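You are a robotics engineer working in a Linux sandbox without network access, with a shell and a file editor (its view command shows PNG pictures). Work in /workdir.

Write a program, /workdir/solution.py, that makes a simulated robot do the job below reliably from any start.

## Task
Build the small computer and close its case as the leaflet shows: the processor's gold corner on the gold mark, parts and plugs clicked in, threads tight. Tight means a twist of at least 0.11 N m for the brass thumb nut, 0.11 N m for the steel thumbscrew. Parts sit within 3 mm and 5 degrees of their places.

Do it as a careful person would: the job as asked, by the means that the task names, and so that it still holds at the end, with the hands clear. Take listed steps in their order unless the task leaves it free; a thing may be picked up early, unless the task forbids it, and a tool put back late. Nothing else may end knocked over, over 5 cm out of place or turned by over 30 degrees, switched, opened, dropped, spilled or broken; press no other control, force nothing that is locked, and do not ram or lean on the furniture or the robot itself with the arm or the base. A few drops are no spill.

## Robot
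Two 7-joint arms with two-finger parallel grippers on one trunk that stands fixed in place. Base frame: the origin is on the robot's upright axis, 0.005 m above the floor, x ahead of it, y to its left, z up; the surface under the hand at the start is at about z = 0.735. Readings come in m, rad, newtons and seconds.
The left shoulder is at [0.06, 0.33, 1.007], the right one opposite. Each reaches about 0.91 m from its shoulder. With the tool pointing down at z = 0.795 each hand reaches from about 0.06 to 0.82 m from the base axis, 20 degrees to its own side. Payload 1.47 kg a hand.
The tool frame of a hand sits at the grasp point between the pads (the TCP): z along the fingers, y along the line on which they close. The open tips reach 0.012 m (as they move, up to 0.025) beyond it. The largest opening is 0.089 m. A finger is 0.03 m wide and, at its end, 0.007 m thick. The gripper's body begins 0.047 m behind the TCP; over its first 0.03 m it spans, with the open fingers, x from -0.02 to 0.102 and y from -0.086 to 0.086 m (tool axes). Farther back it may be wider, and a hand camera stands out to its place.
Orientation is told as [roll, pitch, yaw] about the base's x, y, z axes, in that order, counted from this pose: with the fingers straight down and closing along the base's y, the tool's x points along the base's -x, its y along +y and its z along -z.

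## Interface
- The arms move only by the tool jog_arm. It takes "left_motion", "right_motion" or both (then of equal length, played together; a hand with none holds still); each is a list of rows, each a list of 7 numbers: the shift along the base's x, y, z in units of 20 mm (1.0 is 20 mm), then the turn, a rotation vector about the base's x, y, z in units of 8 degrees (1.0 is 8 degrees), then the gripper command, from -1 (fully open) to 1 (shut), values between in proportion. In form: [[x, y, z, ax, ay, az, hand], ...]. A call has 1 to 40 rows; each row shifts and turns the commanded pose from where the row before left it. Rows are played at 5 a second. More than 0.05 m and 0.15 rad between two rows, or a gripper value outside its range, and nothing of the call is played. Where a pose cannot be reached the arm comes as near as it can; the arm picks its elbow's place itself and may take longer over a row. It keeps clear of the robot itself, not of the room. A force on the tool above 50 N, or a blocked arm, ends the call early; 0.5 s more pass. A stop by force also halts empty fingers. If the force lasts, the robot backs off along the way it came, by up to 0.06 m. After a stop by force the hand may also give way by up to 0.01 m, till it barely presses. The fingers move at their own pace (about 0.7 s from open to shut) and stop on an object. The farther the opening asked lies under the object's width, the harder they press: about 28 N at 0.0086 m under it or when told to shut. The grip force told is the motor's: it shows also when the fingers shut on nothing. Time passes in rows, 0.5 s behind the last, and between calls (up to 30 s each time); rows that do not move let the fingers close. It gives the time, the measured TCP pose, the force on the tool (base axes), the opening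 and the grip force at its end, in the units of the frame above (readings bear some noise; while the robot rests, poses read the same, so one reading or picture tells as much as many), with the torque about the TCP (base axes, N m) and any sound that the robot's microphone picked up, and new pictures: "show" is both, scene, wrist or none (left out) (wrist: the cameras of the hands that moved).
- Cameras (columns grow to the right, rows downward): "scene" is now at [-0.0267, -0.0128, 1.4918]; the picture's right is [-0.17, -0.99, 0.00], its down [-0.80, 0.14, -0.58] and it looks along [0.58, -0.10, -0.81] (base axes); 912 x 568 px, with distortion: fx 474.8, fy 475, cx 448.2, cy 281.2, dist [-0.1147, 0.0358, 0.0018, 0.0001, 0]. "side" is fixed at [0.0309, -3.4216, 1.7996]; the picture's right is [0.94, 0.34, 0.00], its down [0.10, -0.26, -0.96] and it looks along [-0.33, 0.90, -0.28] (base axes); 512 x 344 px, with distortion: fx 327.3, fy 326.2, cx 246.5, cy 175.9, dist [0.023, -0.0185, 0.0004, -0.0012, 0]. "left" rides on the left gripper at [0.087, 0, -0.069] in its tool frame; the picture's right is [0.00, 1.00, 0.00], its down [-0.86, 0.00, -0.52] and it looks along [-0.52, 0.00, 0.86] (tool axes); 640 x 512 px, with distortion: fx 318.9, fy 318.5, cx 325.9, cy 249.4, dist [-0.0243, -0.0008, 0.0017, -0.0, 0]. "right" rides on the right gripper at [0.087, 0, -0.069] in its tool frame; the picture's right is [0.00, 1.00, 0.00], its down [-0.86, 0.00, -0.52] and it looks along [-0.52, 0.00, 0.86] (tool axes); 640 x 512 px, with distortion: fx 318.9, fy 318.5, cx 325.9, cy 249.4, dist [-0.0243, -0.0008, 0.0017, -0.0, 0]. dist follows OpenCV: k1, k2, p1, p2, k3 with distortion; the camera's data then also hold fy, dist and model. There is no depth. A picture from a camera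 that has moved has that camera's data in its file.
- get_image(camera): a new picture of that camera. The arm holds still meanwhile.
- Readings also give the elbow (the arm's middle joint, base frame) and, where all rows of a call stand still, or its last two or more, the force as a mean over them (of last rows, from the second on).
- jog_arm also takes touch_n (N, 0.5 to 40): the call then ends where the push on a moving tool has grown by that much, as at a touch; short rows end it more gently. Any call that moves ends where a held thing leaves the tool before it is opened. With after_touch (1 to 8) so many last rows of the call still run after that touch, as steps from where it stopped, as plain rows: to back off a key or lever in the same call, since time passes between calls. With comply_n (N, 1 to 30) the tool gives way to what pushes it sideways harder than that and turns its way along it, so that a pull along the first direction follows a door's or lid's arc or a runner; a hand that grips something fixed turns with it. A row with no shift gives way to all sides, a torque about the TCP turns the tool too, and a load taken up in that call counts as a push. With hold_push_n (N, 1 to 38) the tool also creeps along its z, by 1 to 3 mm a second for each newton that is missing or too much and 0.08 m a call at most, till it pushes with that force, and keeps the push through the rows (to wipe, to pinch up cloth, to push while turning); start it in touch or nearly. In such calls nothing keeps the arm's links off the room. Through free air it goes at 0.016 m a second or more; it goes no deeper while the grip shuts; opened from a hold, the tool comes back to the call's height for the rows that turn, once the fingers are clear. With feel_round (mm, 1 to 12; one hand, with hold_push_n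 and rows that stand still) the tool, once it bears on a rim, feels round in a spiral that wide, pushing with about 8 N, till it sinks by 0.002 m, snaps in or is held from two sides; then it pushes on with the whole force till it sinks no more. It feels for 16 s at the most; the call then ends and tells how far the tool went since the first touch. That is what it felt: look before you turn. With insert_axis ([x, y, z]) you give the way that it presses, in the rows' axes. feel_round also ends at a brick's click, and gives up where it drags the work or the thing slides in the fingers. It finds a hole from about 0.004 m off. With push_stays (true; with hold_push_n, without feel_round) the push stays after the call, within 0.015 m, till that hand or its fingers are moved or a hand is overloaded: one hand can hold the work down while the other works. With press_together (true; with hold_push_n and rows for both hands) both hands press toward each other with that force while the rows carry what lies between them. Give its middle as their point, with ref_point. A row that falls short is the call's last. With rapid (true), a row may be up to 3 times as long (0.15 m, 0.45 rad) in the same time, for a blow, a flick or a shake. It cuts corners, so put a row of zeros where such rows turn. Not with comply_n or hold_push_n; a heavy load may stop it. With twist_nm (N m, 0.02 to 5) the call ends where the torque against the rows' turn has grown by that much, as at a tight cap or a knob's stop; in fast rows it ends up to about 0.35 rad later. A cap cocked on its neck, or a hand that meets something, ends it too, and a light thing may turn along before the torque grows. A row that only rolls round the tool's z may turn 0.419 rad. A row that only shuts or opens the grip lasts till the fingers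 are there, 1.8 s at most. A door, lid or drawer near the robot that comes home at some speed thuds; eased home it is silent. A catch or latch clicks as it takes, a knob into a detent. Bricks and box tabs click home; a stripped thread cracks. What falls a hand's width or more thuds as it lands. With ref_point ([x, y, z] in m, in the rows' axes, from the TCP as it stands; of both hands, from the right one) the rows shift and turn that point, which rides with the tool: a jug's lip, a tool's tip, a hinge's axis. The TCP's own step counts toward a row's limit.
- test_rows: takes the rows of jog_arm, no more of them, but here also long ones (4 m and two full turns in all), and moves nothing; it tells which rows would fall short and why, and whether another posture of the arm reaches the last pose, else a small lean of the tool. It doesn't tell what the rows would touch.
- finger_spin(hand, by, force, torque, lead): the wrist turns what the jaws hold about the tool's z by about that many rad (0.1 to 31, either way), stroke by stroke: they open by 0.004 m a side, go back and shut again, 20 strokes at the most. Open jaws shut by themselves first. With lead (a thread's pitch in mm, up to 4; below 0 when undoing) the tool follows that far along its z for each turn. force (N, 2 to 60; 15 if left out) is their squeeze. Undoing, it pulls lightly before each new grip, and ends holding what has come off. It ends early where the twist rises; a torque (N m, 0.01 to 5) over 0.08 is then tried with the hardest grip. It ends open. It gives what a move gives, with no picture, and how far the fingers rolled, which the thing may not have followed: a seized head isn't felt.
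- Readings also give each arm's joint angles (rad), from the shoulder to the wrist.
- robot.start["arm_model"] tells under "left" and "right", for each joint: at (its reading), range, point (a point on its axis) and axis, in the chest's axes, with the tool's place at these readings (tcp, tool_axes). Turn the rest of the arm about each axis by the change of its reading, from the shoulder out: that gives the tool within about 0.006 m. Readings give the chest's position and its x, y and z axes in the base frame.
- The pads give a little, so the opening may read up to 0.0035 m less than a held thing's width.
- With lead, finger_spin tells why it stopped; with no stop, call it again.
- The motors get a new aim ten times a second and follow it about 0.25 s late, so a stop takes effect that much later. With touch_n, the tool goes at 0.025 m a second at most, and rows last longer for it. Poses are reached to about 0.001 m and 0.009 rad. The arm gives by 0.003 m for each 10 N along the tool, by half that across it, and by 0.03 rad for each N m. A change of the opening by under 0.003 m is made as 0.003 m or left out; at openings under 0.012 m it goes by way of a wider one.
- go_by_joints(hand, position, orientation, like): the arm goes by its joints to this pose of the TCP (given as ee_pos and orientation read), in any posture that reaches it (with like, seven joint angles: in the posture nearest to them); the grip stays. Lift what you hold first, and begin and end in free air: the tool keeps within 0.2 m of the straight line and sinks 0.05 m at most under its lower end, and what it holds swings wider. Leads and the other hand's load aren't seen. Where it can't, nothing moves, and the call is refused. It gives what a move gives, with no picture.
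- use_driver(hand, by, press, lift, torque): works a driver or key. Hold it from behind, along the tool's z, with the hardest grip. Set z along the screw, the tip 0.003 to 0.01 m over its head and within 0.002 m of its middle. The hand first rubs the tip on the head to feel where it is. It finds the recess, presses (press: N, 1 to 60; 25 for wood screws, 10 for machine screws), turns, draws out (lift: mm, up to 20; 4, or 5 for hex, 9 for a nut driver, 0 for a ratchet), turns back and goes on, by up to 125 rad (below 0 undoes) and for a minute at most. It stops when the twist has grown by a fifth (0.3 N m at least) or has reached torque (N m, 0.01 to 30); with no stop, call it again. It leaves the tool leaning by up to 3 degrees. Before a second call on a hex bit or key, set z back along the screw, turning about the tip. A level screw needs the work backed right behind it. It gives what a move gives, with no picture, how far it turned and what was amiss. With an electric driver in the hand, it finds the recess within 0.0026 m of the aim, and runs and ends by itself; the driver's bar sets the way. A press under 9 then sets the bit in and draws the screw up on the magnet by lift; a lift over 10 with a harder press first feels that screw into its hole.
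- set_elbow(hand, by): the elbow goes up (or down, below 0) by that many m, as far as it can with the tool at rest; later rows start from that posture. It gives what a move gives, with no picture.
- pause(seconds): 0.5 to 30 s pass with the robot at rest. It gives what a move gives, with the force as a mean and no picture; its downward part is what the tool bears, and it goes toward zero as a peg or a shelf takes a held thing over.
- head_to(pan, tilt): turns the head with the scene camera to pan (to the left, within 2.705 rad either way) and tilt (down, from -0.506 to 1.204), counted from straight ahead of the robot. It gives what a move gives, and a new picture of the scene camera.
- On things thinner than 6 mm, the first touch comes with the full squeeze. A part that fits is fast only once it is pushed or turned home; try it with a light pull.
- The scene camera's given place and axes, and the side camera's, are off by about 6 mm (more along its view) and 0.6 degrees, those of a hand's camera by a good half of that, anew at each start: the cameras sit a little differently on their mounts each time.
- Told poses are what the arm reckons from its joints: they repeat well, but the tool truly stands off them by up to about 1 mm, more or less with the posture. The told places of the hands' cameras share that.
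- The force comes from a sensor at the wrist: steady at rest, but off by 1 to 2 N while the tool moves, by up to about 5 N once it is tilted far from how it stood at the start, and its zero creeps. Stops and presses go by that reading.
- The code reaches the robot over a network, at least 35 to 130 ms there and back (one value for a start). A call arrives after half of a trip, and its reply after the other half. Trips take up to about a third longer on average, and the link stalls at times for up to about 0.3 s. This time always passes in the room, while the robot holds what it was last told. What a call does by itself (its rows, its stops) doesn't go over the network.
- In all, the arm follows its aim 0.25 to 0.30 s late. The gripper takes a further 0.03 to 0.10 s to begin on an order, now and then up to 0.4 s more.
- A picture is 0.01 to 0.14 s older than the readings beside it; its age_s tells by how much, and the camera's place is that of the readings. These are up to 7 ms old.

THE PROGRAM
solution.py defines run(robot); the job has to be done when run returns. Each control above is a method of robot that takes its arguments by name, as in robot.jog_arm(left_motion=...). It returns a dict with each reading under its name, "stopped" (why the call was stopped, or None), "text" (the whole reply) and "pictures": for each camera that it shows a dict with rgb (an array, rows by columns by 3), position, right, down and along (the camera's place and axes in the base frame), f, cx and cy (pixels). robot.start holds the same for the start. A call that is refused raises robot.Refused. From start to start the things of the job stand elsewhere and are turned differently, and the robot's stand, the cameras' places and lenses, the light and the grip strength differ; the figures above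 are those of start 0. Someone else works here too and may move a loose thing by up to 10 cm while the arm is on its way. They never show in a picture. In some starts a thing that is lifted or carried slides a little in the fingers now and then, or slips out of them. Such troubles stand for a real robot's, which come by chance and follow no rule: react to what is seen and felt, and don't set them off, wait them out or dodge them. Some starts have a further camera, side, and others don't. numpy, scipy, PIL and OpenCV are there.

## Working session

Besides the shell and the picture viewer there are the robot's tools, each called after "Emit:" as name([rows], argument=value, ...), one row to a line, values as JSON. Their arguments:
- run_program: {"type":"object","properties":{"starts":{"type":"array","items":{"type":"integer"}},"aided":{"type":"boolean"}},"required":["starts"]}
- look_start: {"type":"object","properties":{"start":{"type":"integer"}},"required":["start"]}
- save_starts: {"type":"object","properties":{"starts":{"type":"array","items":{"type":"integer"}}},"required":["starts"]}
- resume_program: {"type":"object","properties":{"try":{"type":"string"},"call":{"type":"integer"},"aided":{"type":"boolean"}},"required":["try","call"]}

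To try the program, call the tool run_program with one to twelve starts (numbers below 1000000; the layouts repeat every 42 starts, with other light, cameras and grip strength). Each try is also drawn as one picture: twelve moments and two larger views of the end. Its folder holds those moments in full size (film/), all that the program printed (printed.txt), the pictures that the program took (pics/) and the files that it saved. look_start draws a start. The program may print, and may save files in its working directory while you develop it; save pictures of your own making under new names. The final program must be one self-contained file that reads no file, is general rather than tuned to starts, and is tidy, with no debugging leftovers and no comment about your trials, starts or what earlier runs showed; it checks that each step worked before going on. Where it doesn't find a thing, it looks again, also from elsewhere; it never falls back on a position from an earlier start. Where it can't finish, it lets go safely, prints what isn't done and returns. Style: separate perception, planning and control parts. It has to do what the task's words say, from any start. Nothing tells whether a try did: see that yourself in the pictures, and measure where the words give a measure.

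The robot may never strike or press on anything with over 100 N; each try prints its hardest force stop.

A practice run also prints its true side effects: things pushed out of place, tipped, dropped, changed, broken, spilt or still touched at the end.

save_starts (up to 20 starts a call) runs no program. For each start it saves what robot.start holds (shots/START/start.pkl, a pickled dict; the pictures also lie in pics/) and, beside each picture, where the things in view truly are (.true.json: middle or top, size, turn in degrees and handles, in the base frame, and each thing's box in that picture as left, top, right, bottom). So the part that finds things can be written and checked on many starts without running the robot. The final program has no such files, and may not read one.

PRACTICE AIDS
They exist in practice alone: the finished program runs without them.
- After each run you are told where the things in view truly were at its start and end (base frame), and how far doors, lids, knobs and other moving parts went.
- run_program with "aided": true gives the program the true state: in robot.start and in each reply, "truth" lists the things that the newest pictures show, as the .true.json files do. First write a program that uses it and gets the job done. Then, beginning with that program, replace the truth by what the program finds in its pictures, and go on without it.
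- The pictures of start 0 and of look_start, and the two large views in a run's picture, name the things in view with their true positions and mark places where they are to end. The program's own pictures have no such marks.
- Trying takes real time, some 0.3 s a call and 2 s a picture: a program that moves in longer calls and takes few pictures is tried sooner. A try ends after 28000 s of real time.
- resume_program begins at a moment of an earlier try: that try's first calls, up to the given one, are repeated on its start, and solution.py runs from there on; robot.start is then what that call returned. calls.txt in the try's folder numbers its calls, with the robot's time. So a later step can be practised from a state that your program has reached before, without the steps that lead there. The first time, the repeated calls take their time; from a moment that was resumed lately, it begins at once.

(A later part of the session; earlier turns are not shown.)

```bash
cd /workdir && cat src/n_grasps.py
```

```text
APPROACH = 0.055
HOVER = 0.008
HAND_OVER_COST, SET_ASIDE_COST = 3.0, 11.0
CRAMPED_COST, DESPERATE_COST = 9.0, 15.0
STROKE = 1.6  # rad of one turning stroke on a thread
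HOOD_LIFT, HOOD_TURNING_PLACE = 0.14, (0.56, -0.33)
GIVING_SLACK, TAKING_SLACK = 0.012, 0.018


@dataclass(eq=False)
class Stance:
    """How a hand stands to a part, and the opening that leaves its fingers room there."""
    hand: "Hand"
    grip: Grip
    twin: np.ndarray
    opening: float
    cost: float
    later: list = ()

    def tool(self, part_pose, back=0.0):
        return part_pose @ self.twin @ self.grip.backed(back)


def cheapest(stances):
    return min((stance for stance in stances if np.isfinite(stance.cost)), key=lambda stance: stance.cost, default=None)


def backward(T, distance):
    return T @ shift(z=-distance)


def upward(T, distance):
    return shift(z=1.3 * distance) @ T


def finger_room(poses, width, scenery):
    """The opening for a grip that passes through some tool poses, and a cost that grows as the room shrinks."""
    scenery = scenery[np.linalg.norm(scenery.centre - poses[0][:3, 3], axis=1) < scenery.radius + 0.3]

    def free(opening, nudge=np.eye(4)):
        return all(gripper_shape(min(opening, WIDEST)).at(nudge @ T).clearance(scenery, 0.002) > 0.2 * MM for T in poses)

    slacks = list(itertools.takewhile(lambda slack: free(width + slack), np.array((0, 3, 5, 8, 12, 18, 26)) * MM))
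    if len(slacks) < 2:
        return WIDEST, np.inf
    sideways = unit(np.cross(poses[0][:3, 1], Z))
    blocked = sum(not free(width + slacks[-1] / 2, shift(*sideways * step * MM)) for step in (-4, -1.5, 1.5, 4))
    return min(width + min(slacks[-1], MM + 0.65 * slacks[-1]), WIDEST), 0.15 * (7 - len(slacks)) ** 2 + 0.5 * blocked ** 2


def waists(part):
    """Places where a part as it lies has two opposite faces side by side: the middle, the way across and the width."""
    shape, up, found = part.shape[part.shape.hard], part.T[2, :3], {}
    for i in np.argsort(-np.prod(shape.half, 1))[:3]:
        R, half, centre = shape.R[i], shape.half[i], shape.centre[i]
        closings = list(R.T)
        if shape.round[i]:
            level = unit(np.cross(R[:, 2], up + 0.01 * R[:, 0]))
            closings[:2] = axis_rotations(R[:, 2], np.array((0, -12, 12, -24, 24, -60, 60, 90)) * DEG) @ level
        top, along = centre + up * (0.999 - shape[[i]].cast(centre + up, -up[None])[0]), R[:, half.argmax()] * half.max()
        places = [centre, top] + [centre + share * along for share in (-0.7, 0.7) if half.max() > 0.012]
        for closing, place in itertools.product((way for way in closings if abs(way @ up) < 0.55), places):
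            (near, _, facing_near), (far, _, facing_far) = (shape.cast(place + side * closing, -side * closing[None]) for side in (1, -1))
            if min(facing_near[0] @ closing, -facing_far[0] @ closing) > 0.98 and 2 - near[0] - far[0] < WIDEST - 0.01:
                middle = place + closing * (far - near) / 2
                found[tuple(np.r_[middle * 400, np.abs(closing) * 20, closing @ up * 20].round())] = middle, closing, 2 - near[0] - far[0]
    return found.values()


def loose_grips(part, scenery):
    """Grips from above that have room on a part as it lies, with the deepest bite for each way of standing to it."""
    up = part.T[2, :3]
    scenery = scenery[np.linalg.norm(scenery.centre - part.T[:3, 3], axis=1) < scenery.radius + 0.25].at(inverse(part.T))
    for (middle, closing, width), lean, aside in itertools.product(waists(part), (0, -0.25, 0.25, -0.45, 0.45, -0.65, 0.65), (0, -12, 12)):
        along = unit(closing * (closing @ up) - up + lean * np.cross(closing, up))
        lever = np.linalg.norm(np.cross(middle - part.middle, up))
        for bite in (14, 8, 4, 2.5, 1.5):
            tips = middle / MM + bite * along + aside * np.cross(closing, along)
            grips = [grip for grip in pinch(tips, along, closing, round(width / MM, 1), 3 / min(bite, 15 - abs(aside)) + 30 * lever + abs(lean))
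                     if all(gripper_shape(grip.width + slack).at(grip.T).clearance(scenery, 0.002) > 0.2 * MM for slack in (3 * MM, 0))]
            if grips and gripper_shape(grips[0].width + 1.5 * MM).at(grips[0].T).clearance(part.shape, 0.002) > 0.5 * MM:
                yield from grips
                break


@functools.lru_cache(200)
def second_grips(part, grip):
    """The grips that have room on a part beside a first one: each with its twin, its opening and that room."""
    def swept(width, slack):
        opened = gripper_shape(min(width + slack, WIDEST))
        return Shape.join([gripper_shape(width), opened, opened.at(shift(z=-0.025))])

    holding, found = swept(grip.width, GIVING_SLACK).at(grip.T), []
    for new in (*part.grips, *part.spare_grips):
        taking = swept(new.width, TAKING_SLACK).at(new.T)
        for twin in (twin for twin in part.twins if (twin @ new.T)[:3, 2] @ grip.T[:3, 2] < 0.3):
            room = taking.at(twin).clearance(holding, 0.005)
            if room > 0.3 * MM:
                found.append((new, twin, min(new.width + TAKING_SLACK, WIDEST), room))
    return found


class Planner:
    """Chooses grips, viewpoints and routes for the hands as they stand in the scene."""

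    def __init__(self, scene, hands):
        self.scene, self.hands = scene, hands
        self.failures = []  # the hands and tool poses at which a step went wrong
        self.parked = {hand: Reach(hand.kinematics, scene.obstacles()).posture([self.parking(hand)])[0] for hand in hands}

    @staticmethod
    def parking(hand):
        return facing(-Z, X, (0.4, 0.34 if hand.side == "left" else -0.43, 1.13))

    def partner(self, hand):
        return self.hands[hand is self.hands[0]]

    def blame(self, hand, T):
        """A cost that makes a hand stand otherwise where a step has gone wrong before."""
        return sum(1 + (gap(T, tool)[1] < 0.1) for other, tool in self.failures if other is hand and gap(T, tool)[0] < 0.12)

    def reach(self, hand, partner_joints=None, without=None, hands_meet=False, load=None):
        partner = self.partner(hand)
        places, radii = Reach(partner.kinematics, None, load=partner.load).balls(partner.joints if partner_joints is None else partner_joints)
        count = len(partner.kinematics.ball_radii if hands_meet else radii)
        return Reach(hand.kinematics, self.scene.obstacles(hand.part, without), (places[:, :count], radii[:count]), load or hand.load)

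    def route(self, hand, poses):
        """Postures that lead to above the first pose, in a posture that suits them all; None if there are none."""
        reach = self.reach(hand, hands_meet=bool(self.partner(hand).part))
        joints, cost = reach.posture([reach.above(poses[0]), *poses], hand.joints)
        return self.reach(hand).route(hand.joints, joints, hand.trail) if np.isfinite(cost) else None

    def is_free(self, part):
        """Whether a part can be swung about with the arm."""
        return part.meeting is None and part is not self.scene.hood and not part.engaged

    def carrying(self, part, start, end):
        """The poses through which a plug or the hood is carried straight; none for parts that swing with the arm."""
        if part.meeting is not None:
            return [shift(*self.scene.case.T[:3, :3] @ part.detour * MM) @ halfway(start, end), end]
        if part is not self.scene.hood:
            return []
        height, yaw = self.scene.level + HOOD_LIFT, wrap(yaw_of(end) - yaw_of(start))
        turning = [flat_pose(*HOOD_TURNING_PLACE, height, yaw_of(start) + angle) for angle in np.linspace(0, yaw, 6)]
        nearer = shift(*self.scene.case.T[:3, 0] * min(0, 0.62 - start[0, 3])) @ start
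        return [shift(z=0.04) @ start] + [shift(z=height - T[2, 3]) @ T for T in (nearer, *turning, end)] + [end]

    def stances(self, part, part_pose, hand, grip, way_out, carried=(), twins=None):
        """A stance for each twin of a part at a pose; `way_out` gives the tool's pose before or after."""
        scenery = self.scene.finger_obstacles(part)
        load = None if grip in part.presses else part.bounds.at(inverse(grip.T))
        reach = self.reach(hand, self.parked[self.partner(hand)], part, load=load)
        for twin in twins or part.twins:
            T, *later = (pose @ twin @ grip.T for pose in (part_pose, *carried))
            if T[2, 2] < -0.3:
                opening, cost = finger_room([T, way_out(T, 0.02), way_out(T, APPROACH), *later], grip.width, scenery)
                if np.isfinite(cost):
                    cost += reach.posture([reach.above(way_out(T, APPROACH)), T, *later])[1]
                    yield Stance(hand, grip, twin, opening, cost + self.blame(hand, T) + 0.1 * grip.cost, later)

    def seating(self, part, hand, grip):
        """The best stance for setting a part into its seat with a grip."""
        if part.pitch and (grip.T[2, 2] > -0.87 or abs(grip.T[2, 1]) > 0.1):
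            return None
        seat = self.scene.case.T @ shift(z=part.drop) @ part.seat
        further = [seat @ turn(-Z * STROKE * share) for share in (0.5, 1) if part.pitch]
        if part.meeting is not None and not hand.part:
            further = self.carrying(part, seat, self.scene.case.T @ part.meeting)
        return cheapest(self.stances(part, seat, hand, grip, upward, further))

    def pressing(self, part):
        """The best stance for pressing on the top of a part that rests in its seat."""
        return cheapest(stance for hand, grip in itertools.product(self.hands, part.presses)
                        for stance in self.stances(part, self.scene.case.T @ part.seat, hand, grip, upward))

    def free_place(self, hand):
        """A tool pose at which the held part touches the bench in a free place, or None."""
        part, scene = hand.part, self.scene
        spots = apply(scene.case.T, [(x, y, 0.02) for x in np.arange(-0.17, 0.16, 0.03) for y in np.arange(-0.5, 0.52, 0.03)])
        room = scene.scenery(part, scene.bench).distance(spots) - part.size
        attitudes = [hand.aim] * int(hand.aim[2, 2] < -0.7) + [facing(-Z, bearing(yaw)) for yaw in (0, -90, 90)]
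        for spot in spots[np.argsort(0.05 * np.linalg.norm(spots - hand.aim[:3, 3], axis=1) - np.minimum(room, 0.06))[:40]]:
            for attitude in attitudes:
                lying = pose(attitude[:3, :3], spot) @ inverse(hand.grip.T)
                lowest = Shape.join([part.shape, gripper_shape(hand.grip.width).at(hand.grip.T)]).at(lying).corners()[:, 2].min()
                lying = shift(z=scene.level - lowest) @ lying
                if cheapest(self.stances(part, shift(z=0.002) @ lying, hand, hand.grip, upward, twins=part.twins[:1])):
                    return lying @ hand.grip.T
        return None

    def takings(self, part, giver, grip, costs):
        """The stances in which the other hand can take a part from a grip, with the costs from there on."""
        taker = self.partner(giver)
        if part.meeting is not None and giver.side == "left":
            return []
        return [Stance(taker, new, twin, opening, HAND_OVER_COST + new.cost + costs[taker, new] - 50 * room)
                for new, twin, opening, room in second_grips(part, grip) if np.isfinite(costs[taker, new])]

    def costs_to_seat(self, part):
        """For each hand and grip, the cost of getting the part seated from there, by hand-overs if need be."""
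        costs = {}
        for hand, grip in itertools.product(self.hands, (*part.grips, *part.spare_grips)):
            seating = self.seating(part, hand, grip) if grip in part.grips else None
            costs[hand, grip] = seating.cost if seating else np.inf
        for _ in range(2 if part.spare_grips else 0):
            costs = {key: min([cost, *(stance.cost for stance in self.takings(part, *key, costs))]) for key, cost in costs.items()}
        return costs

    def picking(self, part, costs):
        """The stance in which to pick a part up: with its own grips if they have room, else with any that has."""
        def rate(options, twins=None):
            for hand, grip, cost in options:
                for stance in self.stances(part, part.T, hand, grip, backward, carried, twins) if np.isfinite(cost) else ():
                    stance.cost += grip.cost + cost + 3 * abs(stance.tool(part.T)[2, 1])
                    yield stance

        def onward(hand, grip):
            ways = [self.seating(part, hand, grip), *self.takings(part, hand, grip, costs)]
            return min([SET_ASIDE_COST, *(way.cost + 1 for way in ways if way)])

        carried = self.carrying(part, part.T, self.scene.case.T @ (part.seat if part.meeting is None else part.meeting))
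        stances = list(rate((*key, cost) for key, cost in costs.items()))
        if not carried and not any(stance.cost < CRAMPED_COST - 1 for stance in stances):
            scenery = self.scene.finger_obstacles(part)
            grips = sorted(loose_grips(part, scenery), key=lambda grip: grip.cost + finger_room([part.T @ grip.T], grip.width, scenery)[1])
            options = ((hand, grip, onward(hand, grip)) for grip in grips for hand in self.hands
                       if cheapest(self.stances(part, part.T, hand, grip, backward, twins=part.twins[:1])))
            stances += rate(itertools.islice(options, 60), part.twins[:1])
        return cheapest(stances)

    def picking_cost(self, part, hood_pose):
        """What it would cost to pick a part up and seat it if the hood stood at that pose."""
        hood = self.scene.hood
        hood.T, actual = hood_pose, hood.T
        stance, hood.T = self.picking(part, self.costs_to_seat(part)), actual
        return stance.cost if stance else np.inf

    def hood_removal(self):
        """The stance for taking the hood to a free place well to the right of the case."""
        hood, scenery = self.scene.hood, self.scene.scenery(self.scene.hood, self.scene.bench)
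        places = [self.scene.case.T @ flat_pose(x, y, 0, yaw * DEG)
                  for x, y, yaw in itertools.product((0, 0.05, -0.05, 0.1, 0.16), (-0.43, -0.47, -0.39), (-90, 90))]
        free = [shift(z=0.012) @ T for T in places if HOOD[:1].at(T).clearance(scenery) > 0.015]
        return cheapest(stance for T in free[:6] for grip in hood.grips
                        for stance in self.stances(hood, hood.T, self.hands[1], grip, backward, self.carrying(hood, hood.T, T)))

    def way_up(self, hand):
        """The pose above a hand at which it is clear of everything: drawn toward the shoulder if it is out of reach."""
        reach, inward = self.reach(hand), unit((hand.kinematics.shoulder - hand.aim[:3, 3]) * (1, 1, 0))
        poses = (reach.above(shift(*inward * distance) @ hand.aim) for distance in (0, 0.015, 0.03, 0.06))
        return next((T for T in poses if len(hand.kinematics.postures(T))), hand.aim)

    def meeting_poses(self, giver, taken, reach):
        """Poses in free air at which the held part could pass to a second tool pose in its frame, each with a cost."""
        given = giver.grip.T
        spread = facing(unit(given[:3, 2] - taken[:3, 2]), given[:3, 2] + taken[:3, 2] + 0.01 * given[:3, 0], giver.part.middle)
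        toward_taker = facing(-Y if giver.side == "left" else Y, -Z) @ inverse(spread)
        rolls = (0, -35, 35) if given[:3, 2] @ taken[:3, 2] > -0.9 else (0, -90, 90, 180)
        for (y, cost), yaw, roll in itertools.product(((0.2, 0), (0.08, 0.3)), (0, -35, 35), rolls):
            T = shift(*apply(self.scene.case.T, (-0.05, y, 0.06))) @ turn(Z * yaw * DEG) @ turn(Y * roll * DEG) @ toward_taker
            T = max((reach.above(T @ tool) @ inverse(tool) for tool in (given, taken)), key=lambda raised: raised[2, 3])
            yield T, cost + 4 * (T[2, 3] - self.scene.level)

    def meeting(self, giver, taking):
        """The pose at which a part is best handed over, and its cost."""
        part, taken, case = giver.part, taking.tool(np.eye(4)), self.scene.case.T
        alone, best = Reach(giver.kinematics, self.scene.obstacles(part), load=giver.load), (None, np.inf)
        for T, surcharge in self.meeting_poses(giver, taken, alone) if part.meeting is None else [(case @ part.meeting, 0)]:
            joints, cost = alone.posture([T @ giver.grip.T, backward(T @ giver.grip.T, APPROACH)], giver.joints)
            cost += surcharge + self.blame(giver, T @ giver.grip.T) + self.blame(taking.hand, T @ taken)
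            if cost < best[1]:
                beside, before = self.reach(taking.hand, joints, part, hands_meet=True), backward(T @ taken, 2 * APPROACH)
                way = [beside.above(before), before, *(later @ taken for later in (T, *self.carrying(part, T, case @ part.seat)))]
                best = min(best, (T, cost + beside.posture(way)[1]), key=lambda option: option[1])
        return best

    def route_to_see(self, hand, target, sights):
        """A route to the first of some sights of a target (direction, distance, camera sides) that the hand can get to."""
        partner = self.partner(hand)
        raised = Reach(partner.kinematics, self.scene.obstacles()).posture([shift(z=0.04) @ partner.aim], partner.joints, 20)[0]
        reach = self.reach(hand, None if raised is None else np.array([partner.joints, raised]))
        for direction, distance, sides in sights:
            poses = [T for T in (tool_to_see(target, direction, distance, side) for side in sides) if reach.hand_room(T) > 0.022]
            joints, cost, T = min(((*reach.posture([T], hand.joints), T) for T in poses), key=lambda option: option[1], default=(0, np.inf, 0))
            if cost < 1.3 and reach.room(joints).min() > 0.018:
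                route = reach.route(hand.joints, joints, hand.trail, roundabout=False)
                if route:
                    return route
        return []

    def route_to_watch(self, holder):
        """A route to where the other hand's camera best tells where a held part is."""
        part, hand = holder.part, self.partner(holder)
        foot = part.T @ shift(z=part.depth / 2)
        scenery = Shape.join([self.scene.scenery(part), gripper_shape(holder.width).at(holder.T)])
        target, nearest = apply(part.T, part.middle * (1, 1, 0.5)), 0.19 + part.size

        def information(camera):
            edges = Edges(View.imagined(camera), part.placed, scenery, 3 + 30 * part.size)
            J = edges.jacobian(foot) * np.repeat((MM, DEG), 3) * edges.weight[:, None]
            return J.T @ J

        def doubt(direction):
            variances = np.diag(np.linalg.inv(known + information(facing(-direction, Z, target + direction * nearest))))
            crossing = max(0, (unit(holder.kinematics.shoulder - target) - unit(hand.kinematics.shoulder - target)) @ direction)
            return variances @ (1, 1, 0.3, 0.1, 0.1, 0) * (1 + 6 * crossing)

        known = information(holder.T @ CAMERA_ON_TOOL) + np.eye(6)
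        directions = [bearing(azimuth, tilt) for azimuth in range(0, 360, 30) for tilt in (40, 58)]
        sights = [(value * (nearest + further) ** 2, direction, nearest + further)
                  for direction, value in zip(directions, map(doubt, directions)) for further in (0, 0.04, 0.09)]
        return self.route_to_see(hand, target, [(direction, distance, [side * unit(np.cross(Z, direction)) - Z for side in (0, -1, 1, -9, 9)])
                                                for _, direction, distance in sorted(sights, key=lambda sight: sight[0])])
```

```bash
cd /workdir && cat src/m_paths.py; sed -n 1,200p src/b_solids.py; cat dev/exp.py
```

```text
HAND_BALLS = np.array([(0, side * y, z, r) for side in (-1, 1)
                       for y, z, r in ((0.015, 0.005, 0.025), (0.04, -0.005, 0.025), (0.06, -0.055, 0.03))]
                      + [(0, 0, -0.09, 0.055), (0.094, 0, -0.082, 0.025)])
SHOULDER_BALLS = (0, 0.11), (0.14, 0.06)  # depth under the shoulder and radius
FOLLOW_LIMIT = 1.0


class Reach:
    """Postures and joint paths of one arm that keep off the obstacles and off the other arm's balls."""

    def __init__(self, kinematics, obstacles, other_balls=None, load=None):
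        self.kinematics, self.obstacles, self.other_balls = kinematics, obstacles, other_balls
        self.hand_balls = HAND_BALLS if load is None else np.vstack([HAND_BALLS, np.c_[load.corners(), np.full(8, 0.005)]])

    def balls(self, joints):
        """Places (postures by balls) and radii of the balls of the arm, then of the hand and its load."""
        tools, places = self.kinematics.forward(joints)
        return (np.concatenate([places, apply(tools, self.hand_balls[:, :3])], 1),
                np.r_[self.kinematics.ball_radii, self.hand_balls[:, 3]])

    def room(self, joints, with_hand=True):
        """The clearance of each ball in each posture; without the hand, that counts against the robot itself only."""
        places, radii = self.balls(joints)
        arm, room = len(self.kinematics.ball_radii), np.ones(places.shape[:2])
        count = len(radii) if with_hand else arm
        room[:, :count] = self.obstacles.distance(places[:, :count])
        for depth, radius in SHOULDER_BALLS:
            room[:, arm:] = np.minimum(room[:, arm:], np.linalg.norm(places[:, arm:] - self.kinematics.shoulder + depth * Z, axis=2) - radius)
        if self.other_balls is not None:
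            others, other_radii = self.other_balls
            apart = cdist(places.reshape(-1, 3), others.reshape(-1, 3)) - np.tile(other_radii, len(others))
            room = np.minimum(room, apart.min(1).reshape(room.shape))
        return room - radii

    def hand_room(self, T):
        """The clearance of the hand and its load at a tool pose, or at each of an array of them."""
        return (self.obstacles.distance(apply(T, self.hand_balls[:, :3])) - self.hand_balls[:, 3]).min(-1)

    def above(self, T):
        """The tool pose, raised until the hand and its load are clear of the obstacles."""
        poses = np.array([shift(z=height) @ T for height in np.arange(0, 0.25, 0.01)])
        room = self.hand_room(poses)
        return poses[np.argmax(room > min(0.02, room.max() - 0.003))]

    def strain(self, joints):
        """How awkward each posture is."""
        swivel = self.kinematics.swivel(self.kinematics.forward(joints)[1])
        return (0.5 * swivel ** 2 + 0.06 * joints[:, 2] ** 2 + 0.04 * joints[:, 4] ** 2
                + 32 * np.maximum(0, 0.25 - self.kinematics.margin(joints)) ** 2
                + 3 * np.maximum(0, 0.8 - joints[:, 3]) + 2 * np.maximum(0, 0.35 - np.abs(joints[:, 5])))

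    def posture(self, poses, near=None, pull=0.05):
        """The best posture at the first pose from which the tool can go straight through the others, and its cost."""
        costs, later = 0, None
        for T in reversed(poses):
            joints = self.kinematics.postures(T)
            if not len(joints):
                return None, np.inf
            own = self.strain(joints)
            keep = np.argsort(own)[:70]
            joints, room = joints[keep], self.room(joints[keep], with_hand=False).min(1)
            own = np.where(room > 0.005, own[keep] / len(poses) + 1500 * np.maximum(0, 0.045 - room) ** 2, np.inf)
            if later is not None:
                change = np.abs(joints[:, None] - later).max(2)
                own += (costs + np.where(change < FOLLOW_LIMIT, change ** 2, np.inf)).min(1)
            costs, later = own, joints
        if near is not None:
            costs = costs + pull * np.abs(later - near).max(1) + 0.3 * (later[:, 5] * near[5] < 0)
        return later[costs.argmin()], costs.min()

    def passable(self, start, end):
        """Whether the straight way between two postures is free."""
        room = self.room(np.linspace(start, end, 4 + int(np.abs(end - start).max() / 0.08)))
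        return np.all(room > np.minimum(0.025, room[[0, -1]].min(0) - 0.004))

    def legs(self, start, end):
        """The straight way between two postures, cut into legs that are as direct as the robot demands."""
        tips, middle = self.kinematics.forward(np.linspace(start, end, 15))[0][:, :3, 3], (start + end) / 2
        if (tips[:, 2].min() > tips[[0, -1], 2].min() - 0.04
                and np.linalg.norm(tips - np.linspace(tips[0], tips[-1], 15), axis=1).max() < 0.17):
            return [end]
        return self.legs(start, middle) + self.legs(middle, end)

    def stopovers(self, start, end):
        """Postures near the way between two others, with the tool raised or drawn in."""
        for arm_share, roll_share in ((0, 0), (1, 1), (0.5, 0.5), (0, 1), (1, 0), (0.5, 0), (0.5, 1)):
            joints = start + (end - start) * np.r_[[arm_share] * 6, roll_share]
            T = self.kinematics.forward(joints)[0][0]
            inward = unit((0.4, self.kinematics.shoulder[1] * 0.7, T[2, 3]) - T[:3, 3])
            for offset in (0 * Z, 0.07 * Z, 0.16 * Z, -0.1 * T[:3, 2], 0.04 * Z + 0.14 * inward, 0.22 * Z + 0.12 * inward):
                options = self.kinematics.postures(shift(*offset) @ T)
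                if len(options):
                    options = options[np.argsort(np.sum((options - joints) ** 2, 1))[:30]]
                    yield options[np.minimum(self.room(options).min(1), 0.04).argmax()]

    def scattered(self, start, end):
        """Easy, free postures scattered round the way between two others, most densely at its ends."""
        chance = np.random.default_rng(0)
        shares, spreads = chance.uniform(-0.5, 1.5, (2000, 1)).clip(0, 1), chance.uniform(0.1, 0.45, (2000, 1))
        joints = start + (end - start) * shares + spreads * chance.normal(size=(2000, 7))
        easy = self.strain(joints) < 0.4 + self.strain(np.array([start, end])).max()
        return joints[easy & (self.kinematics.margin(joints) > 0.08) & (self.room(joints).min(1) > 0.045)][:150]

    def route_among(self, nodes):
        """The quickest free way from the first of some postures to the second, or None."""
        times = 0.9 + cdist(nodes, nodes)
        for _ in range(8 * len(nodes)):
            length, before = dijkstra(times, indices=0, return_predecessors=True)
            if not np.isfinite(length[1]):
                break
            path = [1]
            while path[0]:
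                path.insert(0, before[path[0]])
            blocked = next((leg for leg in zip(path, path[1:]) if not self.passable(*nodes[list(leg)])), None)
            if blocked is None:
                return [joints for leg in zip(path, path[1:]) for joints in self.legs(*nodes[list(leg)])]
            times[blocked] = np.inf
        return None

    def route(self, start, end, trail, roundabout=True):
        """Postures to pass through on the way from one to another, if any. The trail by which the arm came may lead out again."""
        if self.passable(start, end):
            return self.legs(start, end)
        nodes = np.array([start, end, *trail, *(joints for joints in self.stopovers(start, end) if self.room(joints).min() > 0.015)])
        return self.route_among(nodes) or roundabout and self.route_among(np.vstack([nodes, self.scattered(start, end)]))


def tool_to_see(target, direction, distance, toward):
    """The tool pose that puts the camera at a distance from the target, on the `toward` side of the fingers."""
    sight = facing(-direction, toward, target + direction * distance)
    return sight @ turn(Z * np.pi / 2) @ turn(X * -8 * DEG) @ inverse(CAMERA_ON_TOOL)
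@dataclass
class Solid:
    """A box, or a cylinder along its own z. Only sharp ones are fitted; only hard ones collide."""
    T: np.ndarray
    half: np.ndarray
    colour: tuple
    round: bool = False
    sharp: bool = True
    hard: bool = True


def span(middle, size):
    return middle - size / 2, middle + size / 2


def box(x, y, z, colour, **flags):
    """A box from its extents in mm; a single number is a size about zero."""
    low, high = np.array([span(0, e) if np.isscalar(e) else sorted(e) for e in (x, y, z)]).T * MM
    return [Solid(shift(*(low + high) / 2), (high - low) / 2, colour, **flags)]


def rod(x, y, z, diameter, colour, **flags):
    return box(span(x, diameter), span(y, diameter), z, colour, round=True, **flags)


def well(x, y, z, wall, colour, **flags):
    """Four walls round an opening."""
    wide = (y[0] - wall, y[1] + wall)
    return (box((x[0] - wall, x[0]), wide, z, colour, **flags) + box((x[1], x[1] + wall), wide, z, colour, **flags)
            + box(x, (wide[0], y[0]), z, colour, **flags) + box(x, (y[1], wide[1]), z, colour, **flags))


def moved(T, solids):
    return [Solid(T @ s.T, s.half, s.colour, s.round, s.sharp, s.hard) for s in solids]


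class Shape:
    """A set of solids, held as arrays for casting rays and measuring clearances."""
    FIELDS = ("T", "half", "colour", "round", "sharp", "hard")
    CORNERS = np.array(list(itertools.product((-1, 1), repeat=3)))

    def __init__(self, T, half, colour, is_round, sharp, hard):
        self.T, self.half, self.colour, self.round, self.sharp, self.hard = T, half, colour, is_round, sharp, hard
        self.R, self.centre, self.radius = T[:, :3, :3], T[:, :3, 3], np.linalg.norm(half, axis=1)

    @classmethod
    def of(cls, *groups):
        return cls(*(np.array([getattr(s, name) for group in groups for s in group]) for name in cls.FIELDS))

    @classmethod
    def join(cls, shapes):
        return cls(*(np.concatenate([getattr(s, name) for s in shapes]) for name in cls.FIELDS))

    def __len__(self):
        return len(self.T)

    def __getitem__(self, which):
        return Shape(*(getattr(self, name)[which] for name in self.FIELDS))

    def at(self, T):
        return Shape(T @ self.T, self.half, self.colour, self.round, self.sharp, self.hard)

    def corners(self):
        return (np.einsum("nij,nkj->nki", self.R, self.half[:, None] * self.CORNERS) + self.centre[:, None]).reshape(-1, 3)

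    def bounds(self):
        """The one box, along the frame's axes, that holds all the solids."""
        corners = self.corners() / MM
        return Shape.of(box(*zip(corners.min(0), corners.max(0)), self.colour[0], sharp=False))

    def distance(self, points):
        """How far each point is from the nearest solid, taken as a box."""
        beyond = np.array([np.abs(points @ axis - np.sum(self.centre.T * axis, 0)) - half for axis, half in zip(self.R.T, self.half.T)])
        return (np.sqrt(np.sum(np.maximum(beyond, 0) ** 2, 0)) + np.minimum(beyond.max(0), 0)).min(-1)

    def cast(self, origin, rays):
        """For each unit ray: the distance to the first solid, its index (-1: none) and the normal there."""
        toward = self.centre - origin
        beyond = np.sum(toward ** 2, 1) - self.radius ** 2
        ray, solid = np.nonzero(rays @ toward.T >= np.where(beyond > 0, np.sqrt(np.abs(beyond)), -np.inf))
        start, half, is_round = -np.einsum("nji,nj->ni", self.R, toward)[solid], self.half[solid], self.round[solid]
        way = np.einsum("nji,nj->ni", self.R[solid], rays[ray]) + 1e-12
        middle, extent = -start / way, half / np.abs(way)
        o, d = start[is_round, :2], way[is_round, :2]
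        speed = np.sum(d * d, 1)
        nearest = -np.sum(o * d, 1) / speed
        chord = nearest ** 2 - (np.sum(o * o, 1) - half[is_round, 0] ** 2) / speed
        middle[is_round, :2] = nearest[:, None]
        extent[is_round, :2] = (np.sign(chord) * np.sqrt(np.abs(chord)))[:, None]
        enter = middle - extent
        near = enter.max(1)
        hits = np.flatnonzero((near < (middle + extent).min(1)) & (near > 0))
        hits = hits[np.argsort(-near[hits])]
        first = np.full(len(rays), -1)
        first[ray[hits]] = hits
        found = first >= 0
        first = first[found]
        face = enter[first].argmax(1)
        local = -np.sign(way[first]) * np.eye(3)[face]
        curved = is_round[first] & (face < 2)
        local[curved] = unit((start[first] + way[first] * near[first, None]) * (1, 1, 0))[curved]
        distance, index, normal = np.full(len(rays), np.inf), np.full(len(rays), -1), np.zeros((len(rays), 3))
        distance[found], index[found] = near[first], solid[first]
        normal[found] = np.einsum("nij,nj->ni", self.R[solid[first]], local)
        return distance, index, normal

    def outline(self, eye, spacing):
        """Points on the edges of the sharp solids, spaced by an angle from the eye: place, tangent, solid."""
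        points, tangents, owners = [], [], []
        for i in np.flatnonzero(self.sharp):
            half, seen_from = self.half[i], self.R[i].T @ (eye - self.centre[i])
            step = spacing * max(np.linalg.norm(seen_from), 0.08)
            along = [(np.arange(n) + 0.5) / n * 2 - 1 if n else np.zeros(0) for n in (2 * half / step + 0.3).astype(int)]
            if self.round[i]:
                angles = np.linspace(0, 2 * np.pi, max(8, int(2 * np.pi * half[0] / step)), endpoint=False)
                grazing = np.arctan2(seen_from[1], seen_from[0]) \
                    + np.array([-1, 1]) * np.arccos(min(1, half[0] / (np.hypot(*seen_from[:2]) + 1e-9)))
                a = np.r_[angles, angles, np.repeat(grazing, len(along[2]))]
                p = np.c_[np.cos(a), np.sin(a), np.r_[np.repeat((-1, 1), len(angles)), along[2], along[2]]]
                t = np.where((np.abs(p[:, 2:]) == 1), p[:, [1, 0, 2]] * (-1, 1, 0), Z)
            else:
                axis = np.repeat(np.arange(3), [4 * len(a) for a in along])
                p = np.c_[np.repeat(np.concatenate(along), 4), np.tile(self.CORNERS[:4, 1:], (len(axis) // 4, 1))]
                p, t = np.take_along_axis(p, (np.arange(3) - axis[:, None]) % 3, 1), np.eye(3)[axis]
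            points.append((p * half) @ self.R[i].T + self.centre[i])
            tangents.append(t @ self.R[i].T)
            owners.append(np.full(len(p), i))
        return np.concatenate(points), np.concatenate(tangents), np.concatenate(owners)

    def clearance(self, other, enough=0.03):
        """A lower bound of the distance to another shape (below 0: they overlap), by separating axes."""
        offset = np.einsum("bji,abj->abi", other.R, self.centre[:, None] - other.centre)
        rough = np.linalg.norm(np.maximum(np.abs(offset) - other.half, 0), axis=2) - self.radius[:, None]
        a, b = np.nonzero((rough < enough) & self.hard[:, None] & other.hard)
        if not len(a):
            return enough
        A, B = self.R[a].transpose(0, 2, 1), other.R[b].transpose(0, 2, 1)
        axes = np.concatenate([A, B, unit(np.cross(A[:, :, None], B[:, None]).reshape(-1, 9, 3) + 1e-7)], 1)

        def extent(R, half, is_round):
            parts = np.abs(axes @ R) * half[:, None]
            return np.where(is_round[:, None], np.hypot(parts[..., 0], parts[..., 1]), parts[..., :2].sum(2)) + parts[..., 2]

        apart = np.abs(np.einsum("nki,ni->nk", axes, self.centre[a] - other.centre[b])) \
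            - extent(self.R[a], self.half[a], self.round[a]) - extent(other.R[b], other.half[b], other.round[b])
        return min(enough, apart.max(1).min())
ONLY={23:'left_mem! right_mem plug rear_disk!',22:'sound! right_mem! plug front_disk!',25:'network! left_mem! plug middle_disk!',28:'sound! right_mem! plug hood!',
30:'plug hood left_thumbscrew! right_thumbscrew',31:'network! plug rear_disk! hood left_thumbscrew!',24:'proc! cooler! cell! sink! data!',26:'proc! cooler front_thumb sink! fan!',
27:'proc! cooler rear_thumb! cell! power!',29:'proc! cooler! rear_thumb! sink!',20:'cell! fan! sound! power',21:'cell! sink! fan! network! power'}; ATTEMPTS=6; SKIP=True; SEED=0
def run(robot):
    N=int(os.getcwd().split('start')[-1]); B=Builder(robot); known='/workdir/known/%d.pkl'%N
    if SKIP and os.path.exists(known):
        M,F=pickle.load(open(known,'rb'))
        for h in B.hands: h.mount[:]=M[h.side]
        for t,T in zip(B.scene.things,F): t.T=T
        for h in B.hands: B.park(h)
    else:
        persist(B.survey); pickle.dump(({h.side:h.mount for h in B.hands},[t.T for t in B.scene.things]),open(known,'wb'))
    pickle.dump(({h.side:h.mount for h in B.hands},B.scene.case.T),open('cal.pkl','wb')); pickle.dump([t.T for t in B.scene.things],open('found.pkl','wb'))
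    pickle.dump({k:v for k,v in robot.start.items() if k!='pictures'},open(known.replace('.pkl','_start.pkl'),'wb'))
    log('survey cpu',time.process_time())
    for part in B.scene.parts:
        if spec(N,part) is None: continue
        TAG[0]=part.name.replace(' ','-'); log('PART',part.name,'cpu %.0f'%time.process_time()); before(B,part,N)
        try: persist(B.install,part)
        except Stuck as x: print('STUCK',part.name); [B.look(h) for h in B.hands]; return
        except Exception as x:
            print('FAILED',part.name,repr(x)[:80]); log('GAVE UP',traceback.format_exc())
            for h in B.hands:
                if h.part:
                    B.look(h)
                    if part.meeting is not None: return
                    try: persist(B.set_aside,h)
                    except Failed: h.let_go(h.width+0.01); h.jog([shift(z=0.05)@h.aim]); part.T=None
    persist(B.stand_clear); log('END cpu',time.process_time())
def spec(N,part): return next((o for o in ONLY[N].split() if o.split('!')[0].replace('_',' ') in part.name),None)
ARM={}; _lift,_swing=Builder.lift,Hand.swing
def drop(h):
    p=h.part; log('DROP',p.name,pp(h.T)); ARM.pop(p,None)
    h.set_opening(min(h.width+0.008,WIDEST)); h.jog([],rest=2); h.set_opening(0)
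def lift(B,h,height):
    _lift(B,h,height); m=ARM.get(h.part)
    if m is not None and m<0: h.jog([shift(z=-m)@h.aim],touch_n=7) if h.part.meeting is not None else h.glide(shift(z=-m)@h.aim); drop(h)
def swing(h,*route,**k):
    m=ARM.get(h.part)
    if m and m>0 and route:
        way=[h.joints,*route]; x=m*len(route); i=int(x); _swing(h,*way[1:i+1],way[i]+(way[i+1]-way[i])*(x-i)); drop(h)
    _swing(h,*route,**k)
Builder.lift,Hand.swing=lift,swing
def before(B,part,N):
    o=spec(N,part); r=np.random.default_rng([SEED,N,B.scene.parts.index(part)])
    if '!' in o: ARM[part]=float(o.split('!')[1]) if o[-1]!='!' else -0.01 if part.meeting is not None else -r.uniform(0.001,0.1) if r.random()<0.45 or part is B.scene.hood else r.uniform(0.1,0.9)
```

```bash
cd /workdir && cat dev/devlog.py dev/lab.py dev/fake.py dev/dry.sh dev/full.py build.sh; ls dev; ls /tmp/*.py 2>/dev/null | head -30
```

```text
import pickle, time, traceback, os
cv2.setNumThreads(1)
LOG=open('log.txt','w')
np.set_printoptions(precision=2,suppress=True,linewidth=200,legacy='1.25')
def log(*a): print(*a,file=LOG,flush=True)
NCALL=[0]; TAG=['survey']
PLAIN=('time','stopped','text','pictures','short','truth','chest position','chest axes','head pan, tilt')
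def pp(T): return np.r_[T[:3,3]*1e3,Rotation.from_matrix(T[:3,:3]).as_euler('xyz',degrees=True)].round(1)
def tw(A,B): return (twist_between(A,B)*np.repeat((1e3,1/DEG),3)).round(2)
def log_call(hand,control,aim,arguments,reply):
    NCALL[0]+=1
    extra={k:v for k,v in reply.items() if k not in PLAIN and not k.startswith(('left_','right_','stopped','stops so')) and 'joints allow' not in k}
    opts={k:v for k,v in arguments.items() if k not in('hand','position','orientation','like','insert_axis') and 'motion' not in k}
    if 'like' in arguments and np.abs(hand.joints-arguments['like']).max()>0.12: extra['UNLIKE']=(hand.joints-arguments['like']).round(2).tolist()
    log('      #%d t=%.1f'%(NCALL[0],reply['time']),hand.side[0].upper(),control[:3],opts or '','p',(hand.T[:3,3]*1e3).round(1),'err',None if aim is None else ((hand.T-aim)[:3,3]*1e3).round(1),'F',hand.force.round(1),'w %.1f'%(hand.width*1e3),(reply['stopped'] or '').replace('the force on the tool changed by as much as was asked','TOUCH').split('; the commanded')[0],extra or '')
def save_view(v,hand):
    NCALL[0]+=1; v.n=NCALL[0]
    pickle.dump(dict(touch=None,rgb=v.rgb,told=v.told,K=v.K,dist=v.dist,tool=hand.T,width=hand.width,side=hand.side,q=hand.joints,tag=TAG[0],blinds=[getattr(v.blinds,n) for n in Shape.FIELDS]),open('v_%03d_%s_%s.pkl'%(NCALL[0],hand.side,TAG[0]),'wb'))
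def note_fit(scene,part,fit,views):
    if views: pickle.dump(dict(part=part.name,guess=part.T,T=fit.T,views=[(v.n,v.T) for v in views],things=[t.T for t in scene.things]),open('f_%03d_%s%s.pkl'%(NCALL[0],TAG[0],'' if isinstance(part,Part) else '_holder'),'wb'))
import glob,os,sys,pickle,time
os.makedirs('/tmp/t',exist_ok=True); os.chdir('/tmp/t')
for _f in sorted(glob.glob('/workdir/src/*.py'))+['/workdir/dev/devlog.py']: exec(compile(open(_f).read(),_f,'exec'))
os.chdir('/workdir'); sys.path.insert(0,'/workdir/dev')
from tools import mont
np.set_printoptions(precision=2,suppress=True,linewidth=200,legacy='1.25')
log=print
def load_view(f,mounts=None):
    d=pickle.load(open(f,'rb')); v=View.__new__(View); v.touch=None; v.__dict__.update(d); v.blinds=Shape(*d['blinds']); v.mount=np.eye(4) if mounts is None else mounts[v.side]; v.name=os.path.basename(f)[2:-4]; v.n=int(v.name.split('_')[0]); return v
def load_run(run,mounts=None,pat='*'):
    return sorted((load_view(f,mounts) for f in glob.glob(f'/workdir/runs/{run}/v_{pat}.pkl')),key=lambda v:v.n)
def gam(im,g=0.7): return (255*(im/255.)**g).astype(np.uint8)
def upright(v,im):
    d=v.T[2,:2] if v.T[2,2]>-0.95 else v.T[0,:2]
    if abs(d[1])>abs(d[0]): return np.ascontiguousarray(im if d[1]<0 else im[::-1,::-1])
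    return np.ascontiguousarray(np.rot90(im,1 if d[0]>0 else -1))
def onz(v,uv,z):
    n=cv2.undistortPoints(np.array(uv,float).reshape(-1,1,2),v.K,v.dist).reshape(-1,2); r=np.c_[n,np.ones(len(n))]@v.T[:3,:3].T
    return v.eye+r*((z-v.eye[2])/r[:,2])[:,None]
def overlay(v,S,scenery,scale=3,g=0.7,crop=None,pad=8,size=None,dots=True):
    e=Edges(v,S,scenery,2.5)
    if not len(e.points): crop=crop or (0,0,640,512)
    x0,y0,x1,y1=crop or (*np.maximum(e.pixels.min(0)-pad,0).astype(int),*(e.pixels.max(0)+pad).astype(int))
    if size: scale=size/max(x1-x0,y1-y0)
    im=cv2.resize(gam(v.rgb[y0:y1,x0:x1,::-1],g),None,fx=scale,fy=scale,interpolation=cv2.INTER_CUBIC)
    if len(e.points) and dots:
        pl,st=peaks(e.response(3)); ok=(st*(abs(pl)<0.8)).max(1)>0.4
        for q,o in zip((e.pixels-(x0,y0)+.5)*scale-.5,ok): cv2.circle(im,tuple((q*8).astype(int)),7 if scale>1.5 else 3,(255,255,0) if o else (255,0,255),-1,cv2.LINE_8,3)
    return upright(v,im)
class Fake:
    """kinematic stand-in"""
    class Refused(Exception): pass
    def __init__(s,i):
        s.start=pickle.load(open(f'/workdir/shots/{i}/start.pkl' if i<12 else f'/workdir/known/{i}_start.pkl','rb')); s.d=dict(s.start,stopped=None); s.d.pop('arm_model'); s.d['pictures']=pickle.load(open('/workdir/shots/0/start.pkl','rb'))['pictures']; s.H={k:Hand(s,k,s.d) for k in('left','right')}
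    def go_by_joints(s,hand,position,orientation,like): s.d.update({hand+'_ee_pos':position,hand+'_orientation':orientation,hand+'_joint angles':like}); s.d['time']+=2.5; s.d['stopped']=None; return dict(s.d)
    def jog_arm(s,**k):
        far={}
        for side,h in s.H.items():
            T=h.T
            for r in k.get(side+'_motion',[]):
                T=pose((turn(np.array(r[3:6])*8*DEG)@T)[:3,:3],T[:3,3]+np.array(r[:3])*.02); s.d[side+'_width']=max((1-r[6])*WIDEST/2,s.w.get(side,0)); s.d['time']+=.2
            if side+'_motion' in k:
                Q=h.kinematics.postures(T)
                while not len(Q): T=stepped(T,0.2*step_between(T,h.T)); Q=h.kinematics.postures(T); far['out of reach']=1
                q=Q[np.abs(Q-h.joints).max(1).argmin()]
                s.go_by_joints(side,T[:3,3],Rotation.from_matrix((T@TOOL_DOWN)[:3,:3]).as_euler('xyz'),q); s.d['time']-=2
        s.last=str(k.keys()); return dict(s.d,stopped='twist' if 'twist_nm' in k else None,**far)
    last=''; w={}
    def finger_spin(s,**k): return dict(s.d,stopped='torque asked')
    def get_image(s,camera): return s.d
def dry(i,run,only=()):
    global save_view,ATTEMPTS
    save_view=lambda *a:None; ATTEMPTS=3
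    R=Fake(i); B=Builder(R); S=B.scene; F=pickle.load(open(f'/workdir/known/{i}.pkl','rb'))[1]
    def fc(v): S.case.T=F[0]; S.bench.T=F[1]; S.leaflet.T=F[0]@shift(.18,.33); return True
    def ff(v):
        log('views',len(v))
        for t,T in zip(S.things,F): t.T=T
        return True
    S.find_case=fc; S.calibrate=lambda *v:True; S.orient=lambda *a:None; S.find_fixtures=ff; S.find=lambda p,v:setattr(p,'astray',False) or 1; S.follow=lambda *a,**k:True; S.anchor=lambda v:[np.eye(4)]*len(v)
    g=B.grasp
    def grasp(st,p,*a): R.w[st.hand.side]=st.grip.width; return g(st,p,*a)
    B.grasp=grasp; S.settle=lambda *a:None; sd=B.screw_down; B.screw_down=lambda *a:sd(*a) or True; ph=B.press_home; B.press_home=lambda p:ph(p) or B.planner.pressing(p) is not None
    def pr(h,*a): h.clicked=True; return 0
    B.press=pr; ld=B.lay_down
    def lay(h):
        p=h.part; ld(h); m=apply(p.T,p.middle); r=min((flat_pose(0,0,S.level,a*DEG)@r for r in p.rests for a in range(0,360,5)),key=lambda T:min(gap(T@w,p.T)[1] for w in p.twins)); p.T=shift(*(m-apply(r,p.middle))[:2])@r
    B.lay_down=lay
    B.survey()
    for p in S.parts:
        t=time.time(); log('PART',p.name)
        try:
            if not only or any(o in p.name for o in only): persist(B.install,p)
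        except Exception as e: log('GAVEUP',p.name,e if isinstance(e,Failed) else traceback.format_exc())
        for h in B.hands: h.part=None
        p.T=S.case.T@p.seat; p.seated=True; p.home=('case',p.seat); log('  cpu %.1f'%(time.time()-t))
    log('calls',NCALL[0],'time',R.d['time']); return B
def state(i,upto=None):
    """builder with the scene of start i, parts before `upto` seated, hands parked"""
    global save_view
    save_view=lambda *a:None
    R=Fake(i); B=Builder(R); S=B.scene
    for t,T in zip(S.things,pickle.load(open(f'/workdir/known/{i}.pkl','rb'))[1]): t.T=T
    for h in B.hands: h.swing(B.planner.parked[h])
    for p in S.parts:
        if upto is None or upto in p.name: return B,S,B.planner,p
        p.T=S.case.T@p.seat; p.seated=True; p.home=('case',p.seat)
#!/bin/bash
cd /workdir; export OMP_NUM_THREADS=1 OPENBLAS_NUM_THREADS=1
python3 dev/t_dry.py "$@" 2>&1 | tee /tmp/dry_$1.out | grep -vE "^      #|over seat|down\?|clicked|pressed|started|centre by|RESULT|watch $|FELT|top at|cpu" | sed 's/\[[^]]*\]//g' | tr -d '\n' | sed 's/PART/\n/g; s/== /\n==/g; s/  */ /g' | grep -E "==|pick|FAILED|GAVEUP" | cut -c1-${W:-400}
def _wrap():
    N=int(os.getcwd().split('start')[-1]); sv,ins=Builder.survey,Builder.install
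    def survey(B):
        sv(B); M={h.side:h.mount for h in B.hands}; F=[t.T for t in B.scene.things]
        pickle.dump((M,B.scene.case.T),open('cal.pkl','wb')); pickle.dump(F,open('found.pkl','wb'))
        pickle.dump((M,F),open('known.pkl','wb')); pickle.dump({k:v for k,v in B.hands[0].robot.start.items() if k!='pictures'},open('known_start.pkl','wb'))
    def install(B,part):
        TAG[0]=part.name.replace(' ','-'); log('PART',part.name,'cpu %.0f'%time.process_time()); return ins(B,part)
    Builder.survey,Builder.install=survey,install
_wrap()
#!/bin/bash
# usage: build.sh [dev-main.py] ; FINAL=1 strips #DEV lines
cd /workdir
python3 - "$@" <<'P'
import sys,glob,os
parts=[open(f).read().rstrip('\n') for f in sorted(glob.glob('src/*.py'))]
if os.environ.get('FINAL'):
    text='\n'.join(l for l in '\n\n\n'.join(parts).split('\n') if not l.endswith('#DEV'))+'\n'
else:
    text='\n\n\n'.join(parts+[open(f).read() for f in ['dev/devlog.py']+sys.argv[1:]])
open('solution.py','w').write(text); compile(text,'solution.py','exec')
P
C0.pkl
ba.py
base0.py
case2.py
clicks.py
collect1.py
collect2.py
devlog.py
dry.sh
exp.py
exp_ref.py
fake.py
felt.py
fits.py
full.py
keep.sh
l.sh
lab.py
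m_case.txt
m_case2.txt
map.py
meas.py
q.sh
ref.pkl
refan.py
refs.py
rep.py
show.sh
sum.py
sum_survey.py
t_dry.py
t_fan.py
t_grips.py
t_rests.py
t_room.py
t_spots.py
t_survey.py
tools.py
tune.py
tune_parts.out
tune_parts.py
views.py
x_stiff.py
/tmp/a.py
/tmp/arm.py
/tmp/att.py
/tmp/b.py
/tmp/c.py
/tmp/e.py
/tmp/ed.py
/tmp/fp.py
/tmp/pv.py
/tmp/q.py
/tmp/r.py
/tmp/ref.py
/tmp/sc.py
/tmp/t.py
/tmp/t1.py
/tmp/t2.py
/tmp/t3.py
/tmp/t4.py
/tmp/t5.py
/tmp/why.py
/tmp/x.py
```

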